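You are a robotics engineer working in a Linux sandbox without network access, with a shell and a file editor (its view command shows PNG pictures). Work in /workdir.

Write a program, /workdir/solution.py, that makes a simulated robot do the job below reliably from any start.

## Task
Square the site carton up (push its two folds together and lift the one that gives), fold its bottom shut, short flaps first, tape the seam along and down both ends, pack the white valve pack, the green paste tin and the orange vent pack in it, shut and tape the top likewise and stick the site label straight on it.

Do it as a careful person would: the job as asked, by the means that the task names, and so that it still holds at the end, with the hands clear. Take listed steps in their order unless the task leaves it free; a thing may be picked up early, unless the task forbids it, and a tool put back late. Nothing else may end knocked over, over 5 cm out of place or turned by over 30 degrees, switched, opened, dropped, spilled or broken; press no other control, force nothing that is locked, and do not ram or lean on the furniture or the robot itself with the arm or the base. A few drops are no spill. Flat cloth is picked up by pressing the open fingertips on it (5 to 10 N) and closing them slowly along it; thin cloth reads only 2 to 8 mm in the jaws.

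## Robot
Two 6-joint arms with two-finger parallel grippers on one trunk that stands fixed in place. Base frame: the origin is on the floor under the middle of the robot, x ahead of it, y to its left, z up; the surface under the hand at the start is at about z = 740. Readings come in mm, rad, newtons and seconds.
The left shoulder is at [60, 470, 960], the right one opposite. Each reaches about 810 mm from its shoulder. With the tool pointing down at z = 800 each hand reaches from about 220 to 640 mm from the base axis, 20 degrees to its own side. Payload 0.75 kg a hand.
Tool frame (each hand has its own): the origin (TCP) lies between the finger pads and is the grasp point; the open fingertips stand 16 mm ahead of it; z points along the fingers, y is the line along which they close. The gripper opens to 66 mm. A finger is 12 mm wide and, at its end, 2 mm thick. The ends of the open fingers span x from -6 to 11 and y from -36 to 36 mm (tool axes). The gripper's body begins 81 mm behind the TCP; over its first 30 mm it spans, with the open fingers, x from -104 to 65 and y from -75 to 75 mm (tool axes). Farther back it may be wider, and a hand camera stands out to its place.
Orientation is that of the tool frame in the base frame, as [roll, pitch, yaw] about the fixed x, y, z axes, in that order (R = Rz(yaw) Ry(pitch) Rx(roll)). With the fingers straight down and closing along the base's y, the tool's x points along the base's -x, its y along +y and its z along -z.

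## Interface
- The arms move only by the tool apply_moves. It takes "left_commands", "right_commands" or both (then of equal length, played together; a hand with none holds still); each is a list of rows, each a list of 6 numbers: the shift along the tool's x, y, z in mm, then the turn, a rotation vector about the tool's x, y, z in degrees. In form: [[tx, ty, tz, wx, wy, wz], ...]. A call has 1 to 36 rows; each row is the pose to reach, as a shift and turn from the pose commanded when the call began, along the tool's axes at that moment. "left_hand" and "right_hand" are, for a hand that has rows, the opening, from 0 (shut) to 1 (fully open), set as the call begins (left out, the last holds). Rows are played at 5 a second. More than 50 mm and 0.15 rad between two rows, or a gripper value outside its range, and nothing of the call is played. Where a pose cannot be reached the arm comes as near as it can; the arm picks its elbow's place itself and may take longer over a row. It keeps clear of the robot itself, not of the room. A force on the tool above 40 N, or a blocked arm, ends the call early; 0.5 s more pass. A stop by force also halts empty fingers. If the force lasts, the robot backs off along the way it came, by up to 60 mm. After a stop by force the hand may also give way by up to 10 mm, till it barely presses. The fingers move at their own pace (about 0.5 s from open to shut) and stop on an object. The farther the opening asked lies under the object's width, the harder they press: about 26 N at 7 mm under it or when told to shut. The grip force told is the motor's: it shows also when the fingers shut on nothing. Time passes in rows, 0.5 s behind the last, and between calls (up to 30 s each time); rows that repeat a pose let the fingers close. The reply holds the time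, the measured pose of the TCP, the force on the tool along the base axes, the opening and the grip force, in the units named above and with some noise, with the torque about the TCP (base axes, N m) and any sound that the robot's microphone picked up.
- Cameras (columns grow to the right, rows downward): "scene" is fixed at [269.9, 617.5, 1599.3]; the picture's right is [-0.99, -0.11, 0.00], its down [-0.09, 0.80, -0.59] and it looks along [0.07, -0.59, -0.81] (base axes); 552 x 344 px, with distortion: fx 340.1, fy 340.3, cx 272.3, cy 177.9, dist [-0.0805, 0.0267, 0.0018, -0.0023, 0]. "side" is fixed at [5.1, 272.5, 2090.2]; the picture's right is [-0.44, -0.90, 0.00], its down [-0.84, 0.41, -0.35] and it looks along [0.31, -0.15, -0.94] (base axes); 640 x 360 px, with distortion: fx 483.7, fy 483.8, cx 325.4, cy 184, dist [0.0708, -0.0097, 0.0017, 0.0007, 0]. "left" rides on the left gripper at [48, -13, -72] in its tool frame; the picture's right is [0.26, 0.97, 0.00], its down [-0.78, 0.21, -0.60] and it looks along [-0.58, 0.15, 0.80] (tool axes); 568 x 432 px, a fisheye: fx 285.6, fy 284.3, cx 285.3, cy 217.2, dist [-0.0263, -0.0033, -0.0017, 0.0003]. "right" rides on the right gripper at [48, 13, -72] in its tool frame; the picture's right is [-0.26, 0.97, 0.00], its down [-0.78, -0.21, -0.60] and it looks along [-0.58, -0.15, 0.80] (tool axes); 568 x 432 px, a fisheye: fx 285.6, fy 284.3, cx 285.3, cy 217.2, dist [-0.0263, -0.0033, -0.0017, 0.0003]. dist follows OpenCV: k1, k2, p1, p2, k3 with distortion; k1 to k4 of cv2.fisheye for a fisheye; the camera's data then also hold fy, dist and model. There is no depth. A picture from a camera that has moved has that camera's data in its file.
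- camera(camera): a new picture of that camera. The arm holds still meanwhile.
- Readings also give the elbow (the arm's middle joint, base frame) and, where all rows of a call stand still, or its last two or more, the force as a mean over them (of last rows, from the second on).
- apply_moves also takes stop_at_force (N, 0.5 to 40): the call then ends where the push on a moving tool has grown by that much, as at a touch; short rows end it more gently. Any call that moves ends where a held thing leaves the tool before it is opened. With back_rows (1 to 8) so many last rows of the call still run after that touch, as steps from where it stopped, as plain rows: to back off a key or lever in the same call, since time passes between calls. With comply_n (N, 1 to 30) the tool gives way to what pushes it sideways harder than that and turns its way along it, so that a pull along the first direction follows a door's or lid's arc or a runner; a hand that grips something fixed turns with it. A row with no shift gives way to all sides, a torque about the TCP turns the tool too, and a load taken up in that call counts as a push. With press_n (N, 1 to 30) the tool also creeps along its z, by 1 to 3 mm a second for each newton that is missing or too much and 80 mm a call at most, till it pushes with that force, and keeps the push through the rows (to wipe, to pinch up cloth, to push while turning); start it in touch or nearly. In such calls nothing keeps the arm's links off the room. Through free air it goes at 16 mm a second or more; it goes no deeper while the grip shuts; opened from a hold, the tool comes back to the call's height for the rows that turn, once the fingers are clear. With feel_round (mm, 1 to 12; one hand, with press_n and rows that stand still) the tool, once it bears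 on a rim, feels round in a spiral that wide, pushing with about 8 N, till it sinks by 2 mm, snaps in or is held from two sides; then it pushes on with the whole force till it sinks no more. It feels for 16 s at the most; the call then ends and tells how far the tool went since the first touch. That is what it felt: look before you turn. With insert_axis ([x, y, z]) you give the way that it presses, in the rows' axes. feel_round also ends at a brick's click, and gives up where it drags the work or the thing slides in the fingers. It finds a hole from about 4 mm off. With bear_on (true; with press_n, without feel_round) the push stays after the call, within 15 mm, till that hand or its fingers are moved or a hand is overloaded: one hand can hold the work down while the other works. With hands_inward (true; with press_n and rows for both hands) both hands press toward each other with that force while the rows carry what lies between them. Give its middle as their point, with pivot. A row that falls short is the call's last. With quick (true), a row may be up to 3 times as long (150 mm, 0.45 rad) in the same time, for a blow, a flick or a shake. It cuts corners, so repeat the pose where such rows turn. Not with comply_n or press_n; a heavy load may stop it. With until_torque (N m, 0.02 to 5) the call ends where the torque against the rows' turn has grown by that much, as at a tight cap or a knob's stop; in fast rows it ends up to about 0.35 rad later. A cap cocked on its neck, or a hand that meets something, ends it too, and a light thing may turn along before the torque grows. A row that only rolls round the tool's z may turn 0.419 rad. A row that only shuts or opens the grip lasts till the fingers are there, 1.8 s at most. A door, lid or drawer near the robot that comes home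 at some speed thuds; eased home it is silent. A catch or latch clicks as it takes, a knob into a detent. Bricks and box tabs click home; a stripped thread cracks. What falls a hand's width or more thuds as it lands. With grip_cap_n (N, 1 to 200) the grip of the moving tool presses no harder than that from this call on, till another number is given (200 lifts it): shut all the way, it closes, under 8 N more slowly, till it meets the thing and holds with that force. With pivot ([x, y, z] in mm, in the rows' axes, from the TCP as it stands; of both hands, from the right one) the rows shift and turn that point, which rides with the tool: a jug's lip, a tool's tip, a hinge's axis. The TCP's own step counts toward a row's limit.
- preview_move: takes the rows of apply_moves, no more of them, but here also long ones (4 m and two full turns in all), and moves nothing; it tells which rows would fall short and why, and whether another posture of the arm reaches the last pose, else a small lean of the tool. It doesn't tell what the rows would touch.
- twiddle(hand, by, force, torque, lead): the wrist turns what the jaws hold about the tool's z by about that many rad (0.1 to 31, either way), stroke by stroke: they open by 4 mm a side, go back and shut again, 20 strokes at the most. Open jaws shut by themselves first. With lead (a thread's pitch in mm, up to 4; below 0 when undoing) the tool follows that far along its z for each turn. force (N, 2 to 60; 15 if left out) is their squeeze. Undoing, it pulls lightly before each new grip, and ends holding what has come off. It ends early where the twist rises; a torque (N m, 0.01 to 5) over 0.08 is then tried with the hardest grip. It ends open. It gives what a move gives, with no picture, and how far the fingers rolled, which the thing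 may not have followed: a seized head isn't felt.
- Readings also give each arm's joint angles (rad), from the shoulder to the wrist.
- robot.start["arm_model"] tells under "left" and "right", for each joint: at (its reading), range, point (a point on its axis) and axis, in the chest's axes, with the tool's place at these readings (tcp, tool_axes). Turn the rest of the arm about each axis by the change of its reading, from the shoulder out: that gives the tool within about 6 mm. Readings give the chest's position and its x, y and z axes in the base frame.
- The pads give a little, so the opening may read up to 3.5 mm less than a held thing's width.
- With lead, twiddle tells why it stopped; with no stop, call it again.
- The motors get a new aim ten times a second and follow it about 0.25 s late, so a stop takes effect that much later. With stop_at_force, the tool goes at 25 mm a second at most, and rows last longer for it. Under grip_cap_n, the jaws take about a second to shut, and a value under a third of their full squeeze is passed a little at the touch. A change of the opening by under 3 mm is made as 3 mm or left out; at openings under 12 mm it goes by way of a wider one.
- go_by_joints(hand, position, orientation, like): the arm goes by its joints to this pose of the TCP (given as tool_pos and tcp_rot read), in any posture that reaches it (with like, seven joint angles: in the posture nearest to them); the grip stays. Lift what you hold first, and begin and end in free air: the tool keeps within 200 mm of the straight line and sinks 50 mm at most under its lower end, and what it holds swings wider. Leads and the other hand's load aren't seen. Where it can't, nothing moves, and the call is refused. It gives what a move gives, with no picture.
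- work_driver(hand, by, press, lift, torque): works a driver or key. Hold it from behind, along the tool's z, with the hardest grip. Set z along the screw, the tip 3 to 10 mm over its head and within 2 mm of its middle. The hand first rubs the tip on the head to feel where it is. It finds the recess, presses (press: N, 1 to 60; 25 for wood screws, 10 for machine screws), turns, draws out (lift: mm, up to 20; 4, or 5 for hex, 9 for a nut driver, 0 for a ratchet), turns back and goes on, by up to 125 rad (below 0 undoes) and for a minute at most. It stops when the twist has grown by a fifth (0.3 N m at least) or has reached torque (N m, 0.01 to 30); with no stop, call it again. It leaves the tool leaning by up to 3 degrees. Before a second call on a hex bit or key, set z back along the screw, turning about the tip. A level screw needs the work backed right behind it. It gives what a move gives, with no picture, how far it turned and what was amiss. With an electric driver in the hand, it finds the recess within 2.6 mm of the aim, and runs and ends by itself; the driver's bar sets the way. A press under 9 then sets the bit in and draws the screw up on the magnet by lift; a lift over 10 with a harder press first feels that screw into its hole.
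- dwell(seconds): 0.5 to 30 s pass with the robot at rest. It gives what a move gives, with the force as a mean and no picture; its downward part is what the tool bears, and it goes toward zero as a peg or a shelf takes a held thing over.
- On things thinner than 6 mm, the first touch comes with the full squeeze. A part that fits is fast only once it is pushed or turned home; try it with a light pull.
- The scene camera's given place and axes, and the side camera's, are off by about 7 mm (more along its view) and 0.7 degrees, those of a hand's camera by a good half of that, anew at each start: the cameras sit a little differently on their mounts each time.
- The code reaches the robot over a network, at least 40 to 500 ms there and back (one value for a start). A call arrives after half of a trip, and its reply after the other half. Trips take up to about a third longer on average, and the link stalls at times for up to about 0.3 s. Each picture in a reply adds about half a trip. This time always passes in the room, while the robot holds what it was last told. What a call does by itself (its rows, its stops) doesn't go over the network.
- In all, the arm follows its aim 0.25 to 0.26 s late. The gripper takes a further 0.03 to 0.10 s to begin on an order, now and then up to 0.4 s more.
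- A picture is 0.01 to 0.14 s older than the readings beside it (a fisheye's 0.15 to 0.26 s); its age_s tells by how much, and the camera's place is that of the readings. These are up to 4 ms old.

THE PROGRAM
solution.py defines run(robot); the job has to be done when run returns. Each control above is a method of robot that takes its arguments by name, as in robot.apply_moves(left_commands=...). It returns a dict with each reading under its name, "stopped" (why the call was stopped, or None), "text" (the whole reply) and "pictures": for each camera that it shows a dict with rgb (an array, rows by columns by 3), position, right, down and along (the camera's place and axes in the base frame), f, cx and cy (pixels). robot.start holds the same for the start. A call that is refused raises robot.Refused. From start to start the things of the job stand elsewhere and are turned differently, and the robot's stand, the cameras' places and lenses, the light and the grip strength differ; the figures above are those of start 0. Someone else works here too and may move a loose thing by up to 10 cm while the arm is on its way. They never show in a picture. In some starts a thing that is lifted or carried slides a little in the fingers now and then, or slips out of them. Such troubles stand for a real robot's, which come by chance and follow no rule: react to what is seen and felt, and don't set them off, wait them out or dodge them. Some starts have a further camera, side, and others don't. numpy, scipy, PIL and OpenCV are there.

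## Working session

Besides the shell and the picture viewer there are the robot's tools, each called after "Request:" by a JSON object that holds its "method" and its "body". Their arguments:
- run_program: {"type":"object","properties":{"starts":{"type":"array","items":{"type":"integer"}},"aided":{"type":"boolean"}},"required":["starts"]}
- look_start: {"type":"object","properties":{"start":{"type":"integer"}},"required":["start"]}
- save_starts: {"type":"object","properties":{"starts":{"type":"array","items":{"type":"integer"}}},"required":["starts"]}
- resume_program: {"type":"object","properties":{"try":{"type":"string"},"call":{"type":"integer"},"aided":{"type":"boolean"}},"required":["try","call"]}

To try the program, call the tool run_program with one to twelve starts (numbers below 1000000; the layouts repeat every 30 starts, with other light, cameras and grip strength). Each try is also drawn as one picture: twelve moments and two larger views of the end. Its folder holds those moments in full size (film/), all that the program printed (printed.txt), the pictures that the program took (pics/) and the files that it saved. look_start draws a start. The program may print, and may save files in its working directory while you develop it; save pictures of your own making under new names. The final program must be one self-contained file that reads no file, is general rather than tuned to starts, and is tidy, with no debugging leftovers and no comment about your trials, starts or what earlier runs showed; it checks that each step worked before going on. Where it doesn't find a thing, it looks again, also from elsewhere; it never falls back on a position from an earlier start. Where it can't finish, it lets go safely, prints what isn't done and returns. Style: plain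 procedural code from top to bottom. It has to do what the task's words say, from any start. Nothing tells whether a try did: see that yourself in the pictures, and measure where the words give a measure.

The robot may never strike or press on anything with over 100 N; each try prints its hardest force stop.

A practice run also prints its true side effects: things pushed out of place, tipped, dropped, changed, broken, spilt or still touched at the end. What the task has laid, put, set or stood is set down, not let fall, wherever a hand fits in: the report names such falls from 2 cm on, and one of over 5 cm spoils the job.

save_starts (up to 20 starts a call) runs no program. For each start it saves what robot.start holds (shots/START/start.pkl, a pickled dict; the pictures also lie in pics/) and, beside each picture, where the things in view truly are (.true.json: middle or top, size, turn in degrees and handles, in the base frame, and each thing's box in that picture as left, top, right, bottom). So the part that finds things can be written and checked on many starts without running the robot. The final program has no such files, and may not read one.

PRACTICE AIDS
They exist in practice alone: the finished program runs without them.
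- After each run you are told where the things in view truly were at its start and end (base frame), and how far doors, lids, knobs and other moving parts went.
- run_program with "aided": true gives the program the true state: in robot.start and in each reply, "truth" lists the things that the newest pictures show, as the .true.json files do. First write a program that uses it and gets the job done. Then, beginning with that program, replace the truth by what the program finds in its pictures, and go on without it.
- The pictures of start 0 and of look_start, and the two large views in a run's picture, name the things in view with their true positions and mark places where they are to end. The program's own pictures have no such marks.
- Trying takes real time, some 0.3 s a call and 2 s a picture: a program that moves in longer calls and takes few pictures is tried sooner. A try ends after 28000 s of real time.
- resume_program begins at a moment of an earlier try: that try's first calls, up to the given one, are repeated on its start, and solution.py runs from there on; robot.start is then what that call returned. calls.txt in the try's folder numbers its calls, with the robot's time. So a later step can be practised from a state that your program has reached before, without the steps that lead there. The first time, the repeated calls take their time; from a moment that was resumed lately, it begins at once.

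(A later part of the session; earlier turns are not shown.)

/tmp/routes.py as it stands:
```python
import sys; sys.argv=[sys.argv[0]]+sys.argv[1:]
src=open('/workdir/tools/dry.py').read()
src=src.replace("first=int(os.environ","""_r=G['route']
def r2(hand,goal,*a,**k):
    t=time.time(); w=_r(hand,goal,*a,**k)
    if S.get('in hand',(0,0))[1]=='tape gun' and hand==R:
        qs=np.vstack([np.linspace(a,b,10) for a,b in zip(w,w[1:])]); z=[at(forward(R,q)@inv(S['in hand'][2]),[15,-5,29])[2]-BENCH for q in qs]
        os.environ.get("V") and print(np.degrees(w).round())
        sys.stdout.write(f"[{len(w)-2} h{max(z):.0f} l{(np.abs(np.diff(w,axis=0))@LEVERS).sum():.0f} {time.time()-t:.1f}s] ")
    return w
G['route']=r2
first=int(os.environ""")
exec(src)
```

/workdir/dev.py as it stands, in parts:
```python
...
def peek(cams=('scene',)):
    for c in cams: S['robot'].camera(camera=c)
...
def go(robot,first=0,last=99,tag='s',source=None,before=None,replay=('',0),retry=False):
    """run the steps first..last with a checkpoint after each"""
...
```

```bash
cd /workdir; ls runs/101_start119/pics; cat src/b_room.py
```

```text
471_right.json
471_right.png
472_scene.json
472_scene.png


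# ---------------------------------------------------------------- keeping clear

def lattice(xs, ys, zs, radius):
    return np.array([[x, y, z, radius] for x in xs for y in ys for z in zs], float)


FINGER = np.vstack([lattice(np.array([-1, 0, 1]) * wide + (z + 64) / 24, [r, thick - r], [z], r)
                    for z, wide, thick, r in ((14, 4, 2, 1), (4, 6, 6, 2), (-8, 9, 10, 3), (-20, 11, 14, 4),
                                              (-34, 14, 21, 5), (-48, 18, 26, 6), (-64, 18, 26, 6))])
HAND = np.vstack([lattice([-11, 11], np.linspace(-64, 64, 9), [-86], 11),
                  lattice([30, 52], [-22, 0, 22], [-80], 14),
                  lattice([-46, -65, -84, -103], [-11, 11], [-107, -125], 11),
                  lattice([0], [0], np.linspace(-125, -205, 5), 38)])


def grip_balls(width):
    """The gripper as balls (x, y, z, radius) in the tool frame."""
    finger = FINGER + [0, width / 2, 0, 0]
    return np.vstack([finger, finger * [1, -1, 1, 1], HAND])


def moved(T, balls):
    return np.column_stack([at(T, balls[:, :3]), balls[:, 3]])


def arm_balls(hand, q, width=None, laden=True):
    upper, fore, _, T = links(hand, q)
    held = [moved(T, S["held"][hand])] if laden and S["held"][hand] is not None else []
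    return np.vstack([moved(T, grip_balls(opening(hand) if width is None else width)),
                      moved(fore, lattice([0], [0], np.linspace(0, 280, 8), 38)),
                      moved(upper, lattice([0], [0], [180, 240, 290], 45))] + held)


def block(T, size, centre=(0, 0, 0)):
    return inv(T @ pose(centre)), np.asarray(size, float) / 2


def room(skip=()):
    return [b for name, blocks in S["room"].items() if name not in skip for b in blocks]


def distances(balls, blocks):
    """For each of some blocks, the least distance to some balls."""
    back, half = np.array([b[0] for b in blocks]), np.array([b[1] for b in blocks])
    d = np.abs(balls[:, :3] @ back[:, :3, :3].transpose(0, 2, 1) + back[:, None, :3, 3]) - half[:, None]
    return (np.linalg.norm(np.maximum(d, 0), axis=2) + np.minimum(d.max(2), 0) - balls[:, 3]).min(1)


def distance(balls, blocks):
    return distances(balls, blocks).min() if blocks else 999.0


def apart(a, b):
    d2 = (a[:, :3] ** 2).sum(1)[:, None] + (b[:, :3] ** 2).sum(1) - 2 * a[:, :3] @ b[:, :3].T
    return (np.sqrt(np.maximum(d2, 0)) - a[:, 3:] - b[:, 3]).min()


def other(hand):
    return "left" if hand == "right" else "right"


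def ease(q):
    """Degrees to the nearest joint limit or stretched joint, where the wrist's counts as well."""
    return leeway(q) if q is None else min(leeway(q), np.degrees(q[4]) - 8)


def margin(hand, poses, skip=(), width=None, beside=None, extra=()):
    """How well an arm can take a run of poses: the least of its clearance (mm) and three times its ease.

    It is to keep clear of the room, of some extra blocks and of the balls beside it."""
    path = [inverse(hand, T) for T in poses]
    least = 3 * min(ease(q) for q in path)
    if least < 0:
        return least - 50
    if len(path) > 1 and np.abs(np.diff(path, axis=0)).max() > 1.7:
        return -50.0
    blocks = room(skip) + list(extra)
    for q in path:
        balls = arm_balls(hand, q, width)
        least = min(least, distance(balls, blocks), 999 if beside is None else apart(balls, beside))
    return least


def choose(rate, options, enough=20.0):
    """The first option that is rated well enough, or else the best one; with its rating."""
    best = (-9999.0, None)
    for option in options:
        best = max(best, (rate(*option), option), key=lambda b: b[0])
        if best[0] >= enough:
            break
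    return best


LEVERS = np.array([600, 600, 500, 250, 300, 150])  # mm by which the hand moves for each joint's turn by 1 rad


def route(hand, goal, keep=25.0):
    """Corners of a way in joint angles that keeps clear of the room and the other arm.

    Only toward its ends does it come closer, and only to what is close there."""
    start, blocks, partner = S["aim"][hand], room(), arm_balls(other(hand), S["aim"][other(hand)])

    def free(q):
        balls = arm_balls(hand, q)
        return np.r_[distances(balls, blocks), apart(balls, partner) - 10]

    ends = [(q, free(q) - 2) for q in (start, goal)]

    def passable(a, b):
        count = int(np.abs(b - a) @ LEVERS / 25) + 2
        way = np.linspace(a, b, count)
        for q in way[np.argsort(np.arange(count) * 0.618 % 1)]:
            allowed = np.minimum(*(there + 40 * np.abs(q - end).max() for end, there in ends))
            if (free(q) < np.minimum(keep, allowed)).any():
                return False
        return True

    if passable(start, goal):
        return [start, goal]
    chance = np.random.default_rng(S["mishaps"])
    middles = start + np.outer(chance.uniform(0.2, 0.8, 500), goal - start)
    for middle, detour in zip(middles, np.linspace(30, 330, 500)):
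        q = middle + detour * unit(chance.normal(0, 1, 6)) / LEVERS
        if ease(q) > 2 and free(q).min() > keep and passable(start, q) and passable(q, goal):
            return [start, q, goal]
    trees = [[[start]], [[goal]]]
    for k in range(900):
        mine, theirs = trees[k % 2], trees[1 - k % 2]
        way = mine[chance.integers(len(mine))]
        lift = np.array([0, -0.5, -0.2, 0, 0, 0]) * chance.random()
        q = way[-1] + (theirs[0][0] - way[-1]) * chance.random() * 0.5 + lift + chance.normal(0, 0.08 + k / 2500, 6)
        if ease(q) < 2 or not passable(way[-1], q):
            continue
        mine.append(way + [q])
        for rest in sorted(theirs, key=lambda w: np.abs(w[-1] - q).sum())[:2]:
            if passable(q, rest[-1]):
                corners = mine[-1] + rest[::-1] if k % 2 == 0 else rest + mine[-1][::-1]
                short = [0]
                while short[-1] < len(corners) - 1:
                    i = short[-1]
                    short.append(next(j for j in range(len(corners) - 1, i, -1)
                                      if j == i + 1 or passable(corners[i], corners[j])))
                return [corners[i] for i in short]
    if keep > 10:
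        return route(hand, goal, keep / 2)
    raise Trouble(f"no clear way was found for the {hand} arm")


def make_way(hand, poses):
    """Park the other arm, if it is idle and would be in the way at some poses."""
    idle = other(hand)
    if opening(idle) > 60 and not S["push"][idle].any():
        beside = arm_balls(idle, S["aim"][idle])
        if min(apart(arm_balls(hand, q), beside) for q in solved(hand, poses)) < 45:
            travel(idle, PARKED)


def travel(hand, goal, speed=200, then=(), width=None):
    """Take an arm through free air to joint angles, or to a tool pose from which it then goes on through others.

    The fingers close to a given width on the way, but open to it only at the end."""
    if goal.shape == (4, 4):
        make_way(hand, [goal, *then])
        goal = reached(hand, goal)
    wider = width is not None and width > opening(hand) + 3
    for q in route(hand, goal)[1:]:
        swing({hand: q}, speed, grip=None if width is None or wider else {hand: width})
    if wider:
        set_grip(hand, width)


def backed(T, by):
    return T @ pose([0, 0, -by])


def withdraw(hand, back=0.0, rise=0.0, speed=70):
    """Draw a hand back along its fingers and then lift it, as far as its joints allow."""
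    T = tool(hand)
    way = [backed(T, d) for d in np.arange(5, back + 1, 5)]
    way += [shifted(backed(T, back), d * Z) for d in np.arange(5, rise + 1, 5)]
    way = [W for W in way if leeway(inverse(hand, W)) > 1]
    if way:
        follow({hand: way}, speed)


def furnish(edge):
    """The fixed things: the bench from its front edge on, and the robot's own stand."""
    S["room"]["bench"] = [block(pose([edge + 400, 0, BENCH - 100]), [800, 2400, 200])]
    S["room"]["stand"] = [block(pose([-10, 0, 735]), [400, 1300, 200])]
```

View /workdir/runs/101_start119/pics/471_right.png

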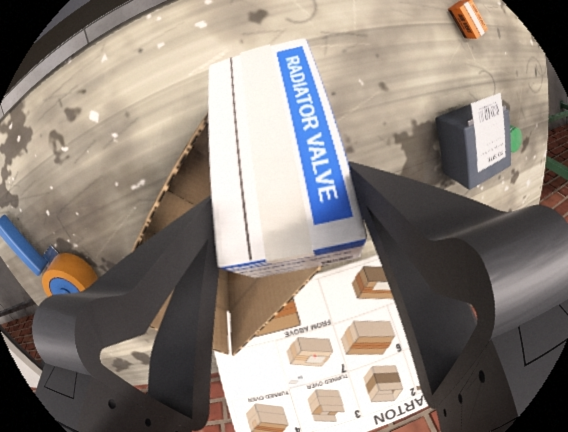

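```bash
cd /workdir; cat > solution.py <<'EOF'
def run(robot):
    for cap in (13,16,19,22,200):
        r=robot.apply_moves(right_commands=[[0]*6]*10,right_hand=0,grip_cap_n=cap)
        print(cap,r["right_grip_width"],r["right_finger_force"],[l for l in r["text"].split("\n") if l.startswith(("heard","stop"))])
    r=robot.dwell(seconds=20); print(r["right_grip_width"],r["right_finger_force"])
    r=robot.apply_moves(right_commands=[[0]*6]*10,right_hand=0,grip_cap_n=10); print(r["right_grip_width"],r["right_finger_force"])
EOF
```

```text
(no output)
```

Request:
{"method": "resume_program", "body": {"try": "099_start119", "call": 421, "aided": true}}

```text
start 119: the program ran to its end; ended at 934 s after 7 calls; force stops 0; side effects: site valve is still touched; picture: runs/102_start119/film.png
truly, at the start (base frame, mm): site carton middle [327.0, -116.0, 742.0], turned -74.0 degrees; white valve pack middle [396.0, 170.0, 759.0], turned -94.0 degrees; site carton inside top [284.0, -128.0, 818.0], turned -74.0 degrees; green paste tin middle [536.0, 275.0, 758.0], turned 162.0 degrees; orange vent pack middle [300.0, 186.0, 756.0], turned 26.0 degrees; site label middle [482.0, 143.0, 815.0], turned -84.0 degrees; label feeder middle [508.0, 145.0, 777.0], turned -84.0 degrees; site carton left top flap middle [400.0, -60.0, 748.0], turned to 0.0 degrees (shut 90.0, open 0.0); site carton left wall middle [318.0, -83.0, 748.0], turned to 2.0 degrees (shut 90.0, open 0.0); site carton left bottom flap middle [236.0, -105.0, 748.0], turned to 0.0 degrees (shut 90.0, open 0.0); site carton front bottom flap middle [242.0, -140.0, 742.0], turned to 0.0 degrees (shut 90.0, open 0.0); site carton back wall middle [368.0, -261.0, 751.0],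 turned to 178.0 degrees (shut 90.0, open 0.0); site carton front top flap middle [413.0, -93.0, 742.0], turned to 0.0 degrees (shut 90.0, open 0.0); site carton back bottom flap middle [282.0, -285.0, 751.0], turned to 0.0 degrees (shut 90.0, open 0.0); site carton back top flap middle [453.0, -237.0, 751.0], turned to 0.0 degrees (shut 90.0, open 0.0); site carton right wall middle [377.0, -295.0, 744.0], turned to 2.0 degrees (shut 90.0, open 0.0)
truly, at the end (base frame, mm): site carton middle [537.0, -228.0, 792.0], turned -54.0 degrees; white valve pack middle [340.0, -201.0, 1029.0], turned 4.0 degrees; site carton inside top [475.0, -273.0, 748.0], turned -54.0 degrees; green paste tin middle [536.0, 275.0, 758.0], turned 162.0 degrees; orange vent pack middle [300.0, 186.0, 756.0], turned 26.0 degrees; site label middle [482.0, 143.0, 815.0], turned -84.0 degrees; site carton left top flap middle [408.0, -182.0, 877.0], turned to -0.0 degrees (shut 90.0, open 0.0); site carton back top flap middle [412.0, -317.0, 881.0], turned to -0.0 degrees (shut 90.0, open 0.0); site carton front top flap middle [536.0, -228.0, 881.0], turned to 1.2 degrees (shut 90.0, open 0.0); site carton left wall middle [408.0, -182.0, 792.0], turned to 90.4 degrees (shut 90.0, open 0.0); site carton back wall middle [412.0, -317.0, 792.0], turned to 89.6 degrees (shut 90.0, open 0.0); site carton right top flap middle [540.0, -363.0, 877.0], turned to 0.0 degrees (shut 90.0, open 0.0); site carton left bottom flap middle [431.0, -213.0, 746.0], turned to 89.9 degrees (shut 90.0, open 0.0); site carton back bottom flap middle [443.0, -295.0, 742.0], turned to 90.2 degrees (shut 90.0, open 0.0); site carton front bottom flap middle [506.0, -250.0, 742.0], turned to 90.1 degrees (shut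 90.0, open 0.0); site carton right wall middle [540.0, -363.0, 792.0], turned to 90.4 degrees (shut 90.0, open 0.0)
truly, parts that move: site carton left top flap turns from 90 (shut) to 0 (open) degrees: 0 at the start, 0 to 0 on the way, -0 at the end; site carton left wall turns from 90 (shut) to 0 (open) degrees: 2 at the start, 2 to 90.4 on the way, 90.4 at the end; site carton left bottom flap turns from 90 (shut) to 0 (open) degrees: 0 at the start, 0 to 89.9 on the way, 89.9 at the end; site carton front bottom flap turns from 90 (shut) to 0 (open) degrees: 0 at the start, 0 to 90.1 on the way, 90.1 at the end; site carton back wall turns from 90 (shut) to 0 (open) degrees: 178 at the start, 89.6 to 178 on the way, 89.6 at the end; site carton front top flap turns from 90 (shut) to 0 (open) degrees: 0 at the start, 0 to 1.2 on the way, 1.2 at the end; site carton back bottom flap turns from 90 (shut) to 0 (open) degrees: 0 at the start, 0 to 90.2 on the way, 90.2 at the end; site carton back top flap turns from 90 (shut) to 0 (open) degrees: 0 at the start, 0 to 0 on the way, -0 at the end
13 47.2 11.8 []
16 47.2 13.7 []
19 47.0 18.4 []
22 46.8 23.9 []
200 46.8 23.4 []
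46.8 23.2
47.5 11.4
```

```bash
cd /workdir; cat > solution.py <<'EOF'
def run(robot):
    def show(tag,r):
        t=[t for t in robot.camera(camera="right").get("truth") or [] if "valve" in t["name"]]
        print(tag,r["right_grip_width"],r["right_finger_force"],t and (t[0]["centre"],t[0]["tilt"]))
    show("start",robot.start)
    for cap in (10,9,8,7,6,5,4):
        r=robot.apply_moves(right_commands=[[0]*6]*6,right_hand=0,grip_cap_n=cap)
        r=robot.apply_moves(right_commands=[[0,0,z,0,0,0] for z in (-12,-36,-60,-72,-60,-36,-12,0,0)])
        show(cap,r)
EOF
```

```text
(no output)
```

Request:
{"method": "resume_program", "body": {"try": "099_start119", "call": 421, "aided": true}}

```text
start 119: the program ran to its end; ended at 930 s after 22 calls; force stops 0; side effects: site valve is still touched; picture: runs/103_start119/film.png
truly, at the start (base frame, mm): site carton middle [327.0, -116.0, 742.0], turned -74.0 degrees; white valve pack middle [396.0, 170.0, 759.0], turned -94.0 degrees; site carton inside top [284.0, -128.0, 818.0], turned -74.0 degrees; green paste tin middle [536.0, 275.0, 758.0], turned 162.0 degrees; orange vent pack middle [300.0, 186.0, 756.0], turned 26.0 degrees; site label middle [482.0, 143.0, 815.0], turned -84.0 degrees; label feeder middle [508.0, 145.0, 777.0], turned -84.0 degrees; site carton left top flap middle [400.0, -60.0, 748.0], turned to 0.0 degrees (shut 90.0, open 0.0); site carton left wall middle [318.0, -83.0, 748.0], turned to 2.0 degrees (shut 90.0, open 0.0); site carton left bottom flap middle [236.0, -105.0, 748.0], turned to 0.0 degrees (shut 90.0, open 0.0); site carton front bottom flap middle [242.0, -140.0, 742.0], turned to 0.0 degrees (shut 90.0, open 0.0); site carton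 back wall middle [368.0, -261.0, 751.0], turned to 178.0 degrees (shut 90.0, open 0.0); site carton front top flap middle [413.0, -93.0, 742.0], turned to 0.0 degrees (shut 90.0, open 0.0); site carton back bottom flap middle [282.0, -285.0, 751.0], turned to 0.0 degrees (shut 90.0, open 0.0); site carton back top flap middle [453.0, -237.0, 751.0], turned to 0.0 degrees (shut 90.0, open 0.0); site carton right wall middle [377.0, -295.0, 744.0], turned to 2.0 degrees (shut 90.0, open 0.0)
truly, at the end (base frame, mm): site carton middle [537.0, -228.0, 792.0], turned -54.0 degrees; white valve pack middle [379.0, -197.0, 1002.0], turned -75.0 degrees; site carton inside top [475.0, -273.0, 748.0], turned -54.0 degrees; green paste tin middle [536.0, 275.0, 758.0], turned 162.0 degrees; orange vent pack middle [300.0, 186.0, 756.0], turned 26.0 degrees; site label middle [482.0, 143.0, 815.0], turned -84.0 degrees; site carton left top flap middle [408.0, -182.0, 877.0], turned to -0.0 degrees (shut 90.0, open 0.0); site carton back top flap middle [412.0, -317.0, 881.0], turned to -0.0 degrees (shut 90.0, open 0.0); site carton front top flap middle [536.0, -228.0, 881.0], turned to 1.2 degrees (shut 90.0, open 0.0); site carton left wall middle [408.0, -182.0, 792.0], turned to 90.4 degrees (shut 90.0, open 0.0); site carton back wall middle [412.0, -317.0, 792.0], turned to 89.6 degrees (shut 90.0, open 0.0); site carton right top flap middle [540.0, -363.0, 877.0], turned to 0.0 degrees (shut 90.0, open 0.0); site carton left bottom flap middle [431.0, -213.0, 746.0], turned to 89.9 degrees (shut 90.0, open 0.0); site carton back bottom flap middle [443.0, -295.0, 742.0], turned to 90.2 degrees (shut 90.0, open 0.0); site carton front bottom flap middle [506.0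, -250.0, 742.0], turned to 90.1 degrees (shut 90.0, open 0.0); site carton right wall middle [540.0, -363.0, 792.0], turned to 90.4 degrees (shut 90.0, open 0.0)
truly, parts that move: site carton left top flap turns from 90 (shut) to 0 (open) degrees: 0 at the start, 0 to 0 on the way, -0 at the end; site carton left wall turns from 90 (shut) to 0 (open) degrees: 2 at the start, 2 to 90.4 on the way, 90.4 at the end; site carton left bottom flap turns from 90 (shut) to 0 (open) degrees: 0 at the start, 0 to 89.9 on the way, 89.9 at the end; site carton front bottom flap turns from 90 (shut) to 0 (open) degrees: 0 at the start, 0 to 90.1 on the way, 90.1 at the end; site carton back wall turns from 90 (shut) to 0 (open) degrees: 178 at the start, 89.6 to 178 on the way, 89.6 at the end; site carton front top flap turns from 90 (shut) to 0 (open) degrees: 0 at the start, 0 to 1.2 on the way, 1.2 at the end; site carton back bottom flap turns from 90 (shut) to 0 (open) degrees: 0 at the start, 0 to 90.2 on the way, 90.2 at the end; site carton back top flap turns from 90 (shut) to 0 (open) degrees: 0 at the start, 0 to 0 on the way, -0 at the end
start 47.5 9.1 ([341.0, -200.0, 1029.0], 31)
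10 47.5 8.7 ([341.0, -203.0, 1032.0], 30)
9 47.5 8.6 ([341.0, -203.0, 1031.0], 30)
8 47.5 8.6 ([341.0, -203.0, 1032.0], 30)
7 47.5 8.5 ([341.0, -203.0, 1032.0], 30)
6 47.7 7.0 ([380.0, -197.0, 1004.0], 86)
5 47.7 7.4 ([379.0, -197.0, 1003.0], 86)
4 47.7 4.8 ([379.0, -197.0, 1002.0], 86)
```

```bash
cd /workdir; cat tools/routes.py; cat tools/fake.py; ls -d runs/*/replies | tail -40 | tr '\n' ' '; nproc; df -h /workdir | tail -1
```

```text
import sys,os,shutil,types; sys.path.insert(0,'/workdir')
tr=sys.argv[1]; d='/tmp/x_'+tr; shutil.rmtree(d,ignore_errors=True); os.makedirs(d); os.chdir(d)
import dev; from dev import *
dev.checkpoint=lambda n:None; dev.watch=lambda:None
def old_settle(hand,T,within=1.5):
    if sys._getframe(1).f_code.co_name=='take_good': within=1.5
    for _ in range(3):
        if np.linalg.norm(gap(tool(hand),T)[:3])<=within: return
        dev.play({hand:solved(hand,[T])})
if tr<'095': dev.settle=old_settle
lg=dev.let_go
def let_go2(): peek(); lg()
dev.let_go=let_go2
import copy
f=dev.route; rec=[]
def route2(hand,goal,*a):
    w=f(hand,goal,*a); rec.append((S['robot'].n,'/'.join(x.name for x in traceback.extract_stack()[-4:-2]),hand,goal,w,copy.deepcopy({k:v for k,v in S.items() if k!='robot'}))); return w
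dev.route=route2
go(types.SimpleNamespace(start={},Refused=KeyError,apply_moves=None,camera=None,dwell=None),1,14,replay=(tr,10000),retry=True)
pickle.dump(rec,open(f'/workdir/data/routes_{tr}.pkl','wb')); sys.stdout.write(open('log.txt').read()[-60:]+str(len(rec))+'\n')
import sys; sys.path.insert(0,'/workdir')
import dev; from dev import *
class Fake:
    class Refused(Exception): pass
    def __init__(s,tr,n,hook=None): s.tr=tr; s.n=n; s.hook=hook; s.truth={}
    def __getattr__(s,k):
        def g(**kw):
            s.n+=1; kind,r=pickle.load(open(f'/workdir/runs/{s.tr}/replies/{s.n}.pkl','rb'))
            if kind=='camera' and 'scene' in r['pictures']: return g(**kw)
            assert kind==k,(s.n,kind,k)
            for t in r.get('truth') or []: s.truth[t['name']]=dict(t,call=s.n)
            if s.hook: s.hook(k,kw,r)
            return r
        return g
runs/088_start34/replies runs/088_start4/replies runs/088_start47/replies runs/091_start1004/replies runs/091_start1005/replies runs/091_start1006/replies runs/091_start1007/replies runs/091_start1008/replies runs/091_start1011/replies runs/091_start1014/replies runs/091_start1019/replies runs/091_start1020/replies runs/091_start1022/replies runs/091_start1027/replies runs/091_start34/replies runs/092_start1005/replies runs/092_start1011/replies runs/092_start1019/replies runs/092_start1022/replies runs/092_start21/replies runs/092_start47/replies runs/094_start61/replies runs/094_start69/replies runs/094_start73/replies runs/094_start78/replies runs/096_start62/replies runs/096_start63/replies runs/096_start65/replies runs/096_start66/replies runs/096_start67/replies runs/096_start68/replies runs/096_start72/replies runs/096_start75/replies runs/096_start76/replies runs/096_start77/replies runs/096_start79/replies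 runs/096_start82/replies runs/100_start117/replies runs/100_start119/replies runs/100_start91/replies 2
/dev/vda        252G   20G   62G  24% /
```

```bash
cd /workdir; cat > tools/findrec.py <<'EOF'
"""findrec.py TRY: replay a stub run offline and record each find / still_there of a good"""
import sys,os,shutil,types,copy; sys.path.insert(0,'/workdir')
tr=sys.argv[1]; d='/tmp/x_'+tr; shutil.rmtree(d,ignore_errors=True); os.makedirs(d); os.chdir(d)
import dev; from dev import *
dev.checkpoint=lambda n:None; dev.watch=lambda:None
lg=dev.let_go
def let_go2(): peek(); lg()
dev.let_go=let_go2
f=dev.find; rec=[]
def find2(name,views,near=None,within=150):
    if name in GOODS: rec.append((name,[{k:v for k,v in w.items() if k not in('tones','clear')} for w in views],near,within,copy.deepcopy({k:v for k,v in S.items() if k!='robot'})))
    return f(name,views,near,within)
dev.find=find2
go(types.SimpleNamespace(start={},Refused=KeyError,apply_moves=None,camera=None,dwell=None),1,9,replay=(tr,10000),retry=True)
pickle.dump(rec,open(f'/workdir/data/finds_{tr}.pkl','wb')); sys.stdout.write(tr+' '+open('log.txt').read()[-70:].replace('\n',' ')+' '+str(len(rec))+'\n')
EOF
(for t in 100_start117 100_start119 096_start62 096_start63 096_start65 096_start66; do OMP_NUM_THREADS=1 python3 tools/findrec.py $t; done) > /tmp/a.txt 2>&1 &
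(for t in 100_start91 096_start68 096_start72 096_start75 096_start76 096_start77 096_start79 096_start82; do OMP_NUM_THREADS=1 python3 tools/findrec.py $t; done) > /tmp/b.txt 2>&1; wait; cat /tmp/a.txt /tmp/b.txt | cut -c1-200; cat runs/099_start119/pics/514_right.json; sed -n 1,200p src/d_sight.py
```

```text
100_start117  paste tin t=1035  519 == 9 pack the vent pack t=1150  569 END t=1254  8
100_start119  paste tin t=1026  544 == 9 pack the vent pack t=1144  595 END t=1245  7
096_start62 e paste tin t=955  502 == 9 pack the vent pack t=1014  553 END t=1106  7
096_start63  paste tin t=1090  537 == 9 pack the vent pack t=1197  589 END t=1305  8
096_start65 25 < fold_short:36 < shut_end:122 < <lambda>:20 < attempt:86 < go:146  1
096_start66  paste tin t=1089  531 == 9 pack the vent pack t=1194  582 END t=1300  8
100_start91 e paste tin t=937  506 == 9 pack the vent pack t=1035  557 END t=1136  6
096_start68  paste tin t=1088  539 == 9 pack the vent pack t=1205  591 END t=1312  8
096_start72 e paste tin t=938  489 == 9 pack the vent pack t=1038  539 END t=1137  7
Traceback (most recent call last):
  File "/workdir/dev.py", line 146, in go
    try: attempt(STEPS[k][1]) if retry else STEPS[k][1]()
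         ~~~~~~~^^^^^^^^^^^^^
  File "/workdir/src/z_run.py", line 86, in attempt
    return step()
  File "/workdir/src/z_run.py", line 21, in <lambda>
    ("tape the bottom", lambda: tape_shut("bottom", 138)),
                                ~~~~~~~~~^^^^^^^^^^^^^^^
  File "/workdir/src/k_fold.py", line 240, in tape_shut
    lay_gun(around(S["gun rest"]))
    ~~~~~~~^^^^^^^^^^^^^^^^^^^^^^^
  File "/workdir/src/i_goods.py", line 351, in lay_gun
    see_held_gun()
    ~~~~~~~~~~~~^^
  File "/workdir/src/i_goods.py", line 320, in see_held_gun
    taken, views = S["in hand"][2], [look(R)]
                                     ~~~~^^^
  File "/workdir/src/a_core.py", line 402, in look
    take_readings(S["robot"].dwell(seconds=0.5))
                  ~~~~~~~~~~~~~~~~^^^^^^^^^^^^^
  File "/workdir/dev.py", line 25, in g
    assert kind==k,f'replay differs at {s.n}: {kind} was recorded, {k} is asked'
           ^^^^^^^
AssertionError: replay differs at 379: apply_moves was recorded, dwell is asked

During handling of the above exception, another exception occurred:

Traceback (most recent call last):
  File "/workdir/tools/findrec.py", line 14, in <module>
    go(types.SimpleNamespace(start={},Refused=KeyError,apply_moves=None,camera=None,dwell=None),1,9,replay=(tr,10000),retry=True)
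    ~~^^^^^^^^^^^^^^^^^^^^^^^^^^^^^^^^^^^^^^^^^^^^^^^^^^^^^^^^^^^^^^^^^^^^^^^^^^^^^^^^^^^^^^^^^^^^^^^^^^^^^^^^^^^^^^^^^^^^^^^^^^^
  File "/workdir/dev.py", line 148, in go
    log('FAILED',repr(e),' < '.join(f'{f.name}:{f.lineno}' for f in traceback.extract_tb(e.__traceback__)[::-1] if f.name!='wrapped')); peek(); return
                                                                                                                                        ~~~~^^
  File "/workdir/dev.py", line 68, in peek
    for c in cams: S['robot'].camera(camera=c)
                   ~~~~~~~~~~~~~~~~~^^^^^^^^^^
  File "/workdir/dev.py", line 25, in g
    assert kind==k,f'replay differs at {s.n}: {kind} was recorded, {k} is asked'
           ^^^^^^^
AssertionError: replay differs at 380: dwell was recorded, camera is asked
096_start76  paste tin t=1056  543 == 9 pack the vent pack t=1171  595 END t=1269  7
096_start77  paste tin t=1201  642 == 9 pack the vent pack t=1310  697 END t=1407  11
Traceback (most recent call last):
  File "/workdir/dev.py", line 146, in go
    try: attempt(STEPS[k][1]) if retry else STEPS[k][1]()
         ~~~~~~~^^^^^^^^^^^^^
  File "/workdir/src/z_run.py", line 86, in attempt
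    return step()
  File "/workdir/src/z_run.py", line 21, in <lambda>
    ("tape the bottom", lambda: tape_shut("bottom", 138)),
                                ~~~~~~~~~^^^^^^^^^^^^^^^
  File "/workdir/src/k_fold.py", line 240, in tape_shut
    lay_gun(around(S["gun rest"]))
    ~~~~~~~^^^^^^^^^^^^^^^^^^^^^^^
  File "/workdir/src/i_goods.py", line 351, in lay_gun
    see_held_gun()
    ~~~~~~~~~~~~^^
  File "/workdir/src/i_goods.py", line 320, in see_held_gun
    taken, views = S["in hand"][2], [look(R)]
                                     ~~~~^^^
  File "/workdir/src/a_core.py", line 402, in look
    take_readings(S["robot"].dwell(seconds=0.5))
                  ~~~~~~~~~~~~~~~~^^^^^^^^^^^^^
  File "/workdir/dev.py", line 25, in g
    assert kind==k,f'replay differs at {s.n}: {kind} was recorded, {k} is asked'
           ^^^^^^^
AssertionError: replay differs at 353: apply_moves was recorded, dwell is asked

During handling of the above exception, another exception occurred:

Traceback (most recent call last):
  File "/workdir/tools/findrec.py", line 14, in <module>
    go(types.SimpleNamespace(start={},Refused=KeyError,apply_moves=None,camera=None,dwell=None),1,9,replay=(tr,10000),retry=True)
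    ~~^^^^^^^^^^^^^^^^^^^^^^^^^^^^^^^^^^^^^^^^^^^^^^^^^^^^^^^^^^^^^^^^^^^^^^^^^^^^^^^^^^^^^^^^^^^^^^^^^^^^^^^^^^^^^^^^^^^^^^^^^^^
  File "/workdir/dev.py", line 148, in go
    log('FAILED',repr(e),' < '.join(f'{f.name}:{f.lineno}' for f in traceback.extract_tb(e.__traceback__)[::-1] if f.name!='wrapped')); peek(); return
                                                                                                                                        ~~~~^^
  File "/workdir/dev.py", line 68, in peek
    for c in cams: S['robot'].camera(camera=c)
                   ~~~~~~~~~~~~~~~~~^^^^^^^^^^
  File "/workdir/dev.py", line 25, in g
    assert kind==k,f'replay differs at {s.n}: {kind} was recorded, {k} is asked'
           ^^^^^^^
AssertionError: replay differs at 354: dwell was recorded, camera is asked
096_start82  paste tin t=1113  582 == 9 pack the vent pack t=1225  632 END t=1324  9
{"position": [257.9, -42.1, 1015.2], "right": [-0.789, 0.6144, -0.0007], "down": [0.3475, 0.4471, 0.8242], "along": [0.5067, 0.65, -0.5663], "f": 285.6, "cx": 285.3, "cy": 217.2, "fy": 284.3, "dist": [-0.0263, -0.0033, -0.0017, 0.0003], "model": "fisheye", "age_s": 0.154}

# ---------------------------------------------------------------- fitting shapes to pictures

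# Ranges of warmth, redness and lightness, each against the bench's own colour.
COLOURS = {"card": ([0.12, -0.25, -1.7], [1.2, 0.13, 0.6]), "tape": ([0.42, -0.4, -1.5], [1.5, -0.02, 0.8]),
           "orange": ([0.4, -0.12, -1.5], [1.6, 0.4, 0.6]), "green": ([-0.45, -1.5, -1.5], [0.2, -0.25, 0.8]),
           "blue": ([-1.5, -0.3, -1.5], [-0.3, 0.3, 0.6]), "white": ([-0.3, -0.1, 0.2], [-0.03, 0.15, 2.0]),
           "pale": ([-1.2, -0.15, -0.55], [-0.06, 0.2, 2.0]), "slate": ([-0.35, -0.1, -1.8], [-0.07, 0.15, -0.15]),
           "dark": ([-0.4, -0.25, -4.0], [0.3, 0.25, -0.7])}


def tones(view):
    if "tones" not in view:
        logs = np.log((view["rgb"].astype(np.float32) + 4) / (S["white"][view["name"]] + 4))
        view["tones"] = (logs @ np.array([[0.64, 0.77, 0], [0.13, -1.41, 1], [-0.77, 0.64, 0]])).astype(np.float32)
    return view["tones"]


def likeness(shades, colour):
    low, high = COLOURS[colour]
    return np.clip(np.minimum(shades - low, high - shades) / [0.08, 0.08, 0.2] + 0.5, 0, 1).prod(-1)


def balance(views):
    """Take each camera's colour of the bench as its neutral."""
    points = grid([360, -600, BENCH], 12 * X, 12 * Y, 25, 78)
    for name in {view["name"] for view in views}:
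        seen = np.vstack([shades[inside] for view in views if view["name"] == name
                          for shades, inside in [sampled(view, points)]]).astype(np.float32)
        seen = seen[(seen.min(1) > 60) & (seen.max(1) < 1.45 * seen.min(1))]
        S["white"][name] = np.median(seen, 0)


def uncovered(view):
    """The pixels that show neither of the arms."""
    if "clear" not in view:
        clear = np.ones(view["rgb"].shape[:2], np.uint8)
        balls = view["arms"]
        near = at(inv(view["place"]), balls[:, :3])
        far = np.linalg.norm(near, axis=1)
        shown = (near[:, 2] > 0.3 * far) & (far > 1.3 * balls[:, 3] + 12)
        sizes = view["f"] * (balls[:, 3] + 3.5) / (far if view["model"] == "fisheye" else near[:, 2] + 1e-6) + 2
        for (u, v), size in zip(project(view, balls[shown, :3]), sizes[shown]):
            cv2.circle(clear, (int(u), int(v)), int(size), 0, -1)
        if view["name"] in SIDE:
            clear = cv2.morphologyEx(clear, cv2.MORPH_OPEN, np.ones((25, 25)))
        view["clear"] = clear
    return view["clear"]


def part(T, size, colour, centre=(0, 0, 0), corners=4):
    """A box, or with more corners a cylinder about z: its frame, its outline, its half size and its colour."""
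    a = (np.arange(corners) + 0.5) * 360 / corners
    ring = np.column_stack([cosd(a), sind(a)]) * (np.sqrt(2) if corners == 4 else 1.01)
    return T @ pose(centre), ring * np.array(size[:2]) / 2, np.array(size, float) / 2, colour


def as_blocks(parts):
    return [(inv(T), half) for T, _, half, _ in parts]


def first_hits(eye, points, blocks):
    """For each block and point: at what share of the way from the eye to the point its ray meets the block."""
    back, half = np.array([b[0] for b in blocks]), np.array([b[1] for b in blocks])[:, None]
    start = (back[:, :3, :3] @ eye + back[:, :3, 3])[:, None]
    way = (points - eye) @ back[:, :3, :3].transpose(0, 2, 1) + 1e-9
    a, b = (-half - start) / way, (half - start) / way
    enter, leave = np.minimum(a, b).max(2), np.maximum(a, b).min(2)
    return np.where((enter < leave) & (enter > 0), enter, np.inf)


def rim_points(parts, eye, spacing, only):
    """Points along the parts' rims as the eye sees them: part numbers, places and directions in each part."""
    out = []
    for k in range(len(parts)) if only is None else [only]:
        T, ring, half, _ = parts[k]
        e = at(inv(T), eye)
        along = np.roll(ring, -1, 0) - ring
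        facing = along[:, 1] * (e[0] - ring[:, 0]) > along[:, 0] * (e[1] - ring[:, 1])
        rims = [(np.r_[ring[i], z], np.r_[along[i], 0]) for z in (-half[2], half[2])
                for i in np.flatnonzero(facing != ((e[2] - z) * z > 0))]
        rims += [(np.r_[ring[i], -half[2]], 2 * half[2] * Z) for i in np.flatnonzero(facing != np.roll(facing, 1))]
        for start, way in rims:
            count = round(np.linalg.norm(way) / spacing + 0.2)
            out += [(k, *(start + way * (i + 0.5) / count), *way) for i in range(count)]
    out = np.array(out).reshape(-1, 7)
    return out[:, 0].astype(int), out[:, 1:4], out[:, 4:]


def carried(parts, index, local):
    frames = np.array([p[0] for p in parts])[index]
    return np.einsum("nij,nj->ni", frames[:, :3, :3], local) + frames[:, :3, 3]


def rim_profiles(parts, view, others, reach, spacing, only=None):
    """How much like a rim the picture looks at each step across the visible rims of some parts, or of only one."""
    eye = view["place"][:3, 3]
    index, local, along = rim_points(parts, eye, spacing, only)
    points = carried(parts, index, local)
    outward = np.cross(carried(parts, index, local + along) - points, points - eye)
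    outward /= np.linalg.norm(outward, axis=1)[:, None] + 1e-9
    outward *= np.sign((outward * (points - carried(parts, index, 0 * local))).sum(1))[:, None]
    hits = first_hits(eye, points + 3 * outward, as_blocks(parts) + others)
    hits[index, np.arange(len(index))] = np.inf
    pixels = project(view, points)
    keep = (hits.min(0) > 1.004) & in_picture(view, pixels, reach + 3) & (points[:, 2] > BENCH - 3)
    if not keep.any():
        return None
    index, local, pixels, hits = index[keep], local[keep], pixels[keep], hits[:len(parts), keep]
    run = project(view, carried(parts, index, local + 0.01 * along[keep])) - pixels
    run /= np.linalg.norm(run, axis=1)[:, None] + 1e-9
    normal = run[:, ::-1] * [1, -1]
    normal *= np.sign((normal * (project(view, (points + outward)[keep]) - pixels)).sum(1))[:, None]
    line = pixels[:, None] + np.arange(-reach - 2.5, reach + 3)[None, :, None] * normal[:, None]
    shades = sum(cv2.remap(tones(view), *(line + side * run[:, None]).astype(np.float32).transpose(2, 0, 1),
                           cv2.INTER_LINEAR) for side in (-1.5, -0.5, 0.5, 1.5)) / 4
    clear = cv2.remap(uncovered(view), *line.astype(np.float32).transpose(2, 0, 1), cv2.INTER_NEAREST)
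    colours = np.array([p[3] for p in parts])
    like = np.zeros(clear.shape)
    for colour in set(colours[index]):
        like[colours[index] == colour] = likeness(shades[colours[index] == colour], colour)
    change = shades[:, 3:-2] - shades[:, 2:-3] + 0.5 * (shades[:, 4:-1] - shades[:, 1:-4])
    step = np.linalg.norm(change * [2, 2, 1], axis=2)
    inner, outer = (like[:, :-5] + like[:, 1:-4]) / 2, (like[:, 4:-1] + like[:, 5:]) / 2
    free = ~(np.isfinite(hits) & (colours[:, None] == colours[index])).any(0)
    gate = np.where(free[:, None], 0.15 + 0.15 * inner + 0.7 * np.maximum(inner - outer, 0), 0.5 * inner)
    seen = (clear[:, :-5] & clear[:, 5:]) > 0
    shown = seen[:, reach]
    return dict(index=index[shown], local=local[shown], pixels=pixels[shown], normal=normal[shown], free=free[shown],
                step=step[shown], score=(gate * step / (step + 0.15) * seen)[shown])


def fit(shape, guess, spread, views, skip=(), doubt=15.0, spacing=12.0):
    """Adjust the numbers of a shape till its rims lie on those in the pictures.

    Returns the numbers, the share of the outline that was found, and how far each number may be off."""
    guess, spread = np.array(guess, float), np.array(spread, float)
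    numbers, others, found, sure = guess.copy(), room(("bench", "stand", *skip)), 0.0, np.diag(spread ** -2.0)
    for span in [d for d in (doubt, doubt, doubt / 2, doubt / 4) if d > 4] + [3.0, 3.0]:
        parts, rows = shape(numbers), []
        nudged = [shape(numbers + d) for d in np.eye(len(numbers)) * 0.05]
        for view in views:
            scale = view["f"] / np.linalg.norm(parts[0][0][:3, 3] - view["place"][:3, 3])
            reach = int(np.clip(span * scale, 3, 30))
            rim = rim_profiles(parts, view, others, reach, spacing)
            if not rim or not len(rim["index"]):
                continue
            n, step = np.arange(len(rim["index"])), rim["step"]
            peak = (step >= np.roll(step, 1, 1)) & (step >= np.roll(step, -1, 1))
            peak[:, [0, -1]] = False
            score = rim["score"] * peak * np.exp(-0.5 * np.linspace(-1, 1, 2 * reach + 1) ** 2)
            best = np.clip(score.argmax(1), 1, 2 * reach - 1)
            a, b, c = (step[n, best + i] for i in (-1, 0, 1))
            miss = best - reach + np.clip(0.5 * (a - c) / (a - 2 * b + c - 1e-9), -0.5, 0.5)
            slope = [((project(view, carried(p, rim["index"], rim["local"])) - rim["pixels"]) * rim["normal"]).sum(1) * 20
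                     for p in nudged]
            noise = np.hypot(0.6, 0.8 * scale)
            rows.append(np.column_stack([miss / noise, score[n, best], rim["free"], np.full(len(n), reach / noise / 3),
                                         np.array(slope).T / noise]))
        if not rows:
            return numbers, 0.0, spread
        rows = np.vstack(rows)
        miss, strength, free, wide, slope = *rows[:, :4].T, rows[:, 4:]
        change = np.zeros(len(numbers))
        for tighten in (3, 2, 1, 1, 1):
            weight = 0.3 * strength / (1 + ((miss - slope @ change) / (tighten * wide)) ** 2) ** 2
            sure = slope.T @ (slope * weight[:, None]) + np.diag(spread ** -2.0)
            change = np.linalg.solve(sure, slope.T @ (miss * weight) + (guess - numbers) / spread ** 2)
        numbers = numbers + change
        found = (free * (strength > 0.25) * (np.abs(miss - slope @ change) < 2)).sum() / (free.sum() + 3)
    return numbers, found, np.sqrt(np.diag(np.linalg.inv(sure)))
```

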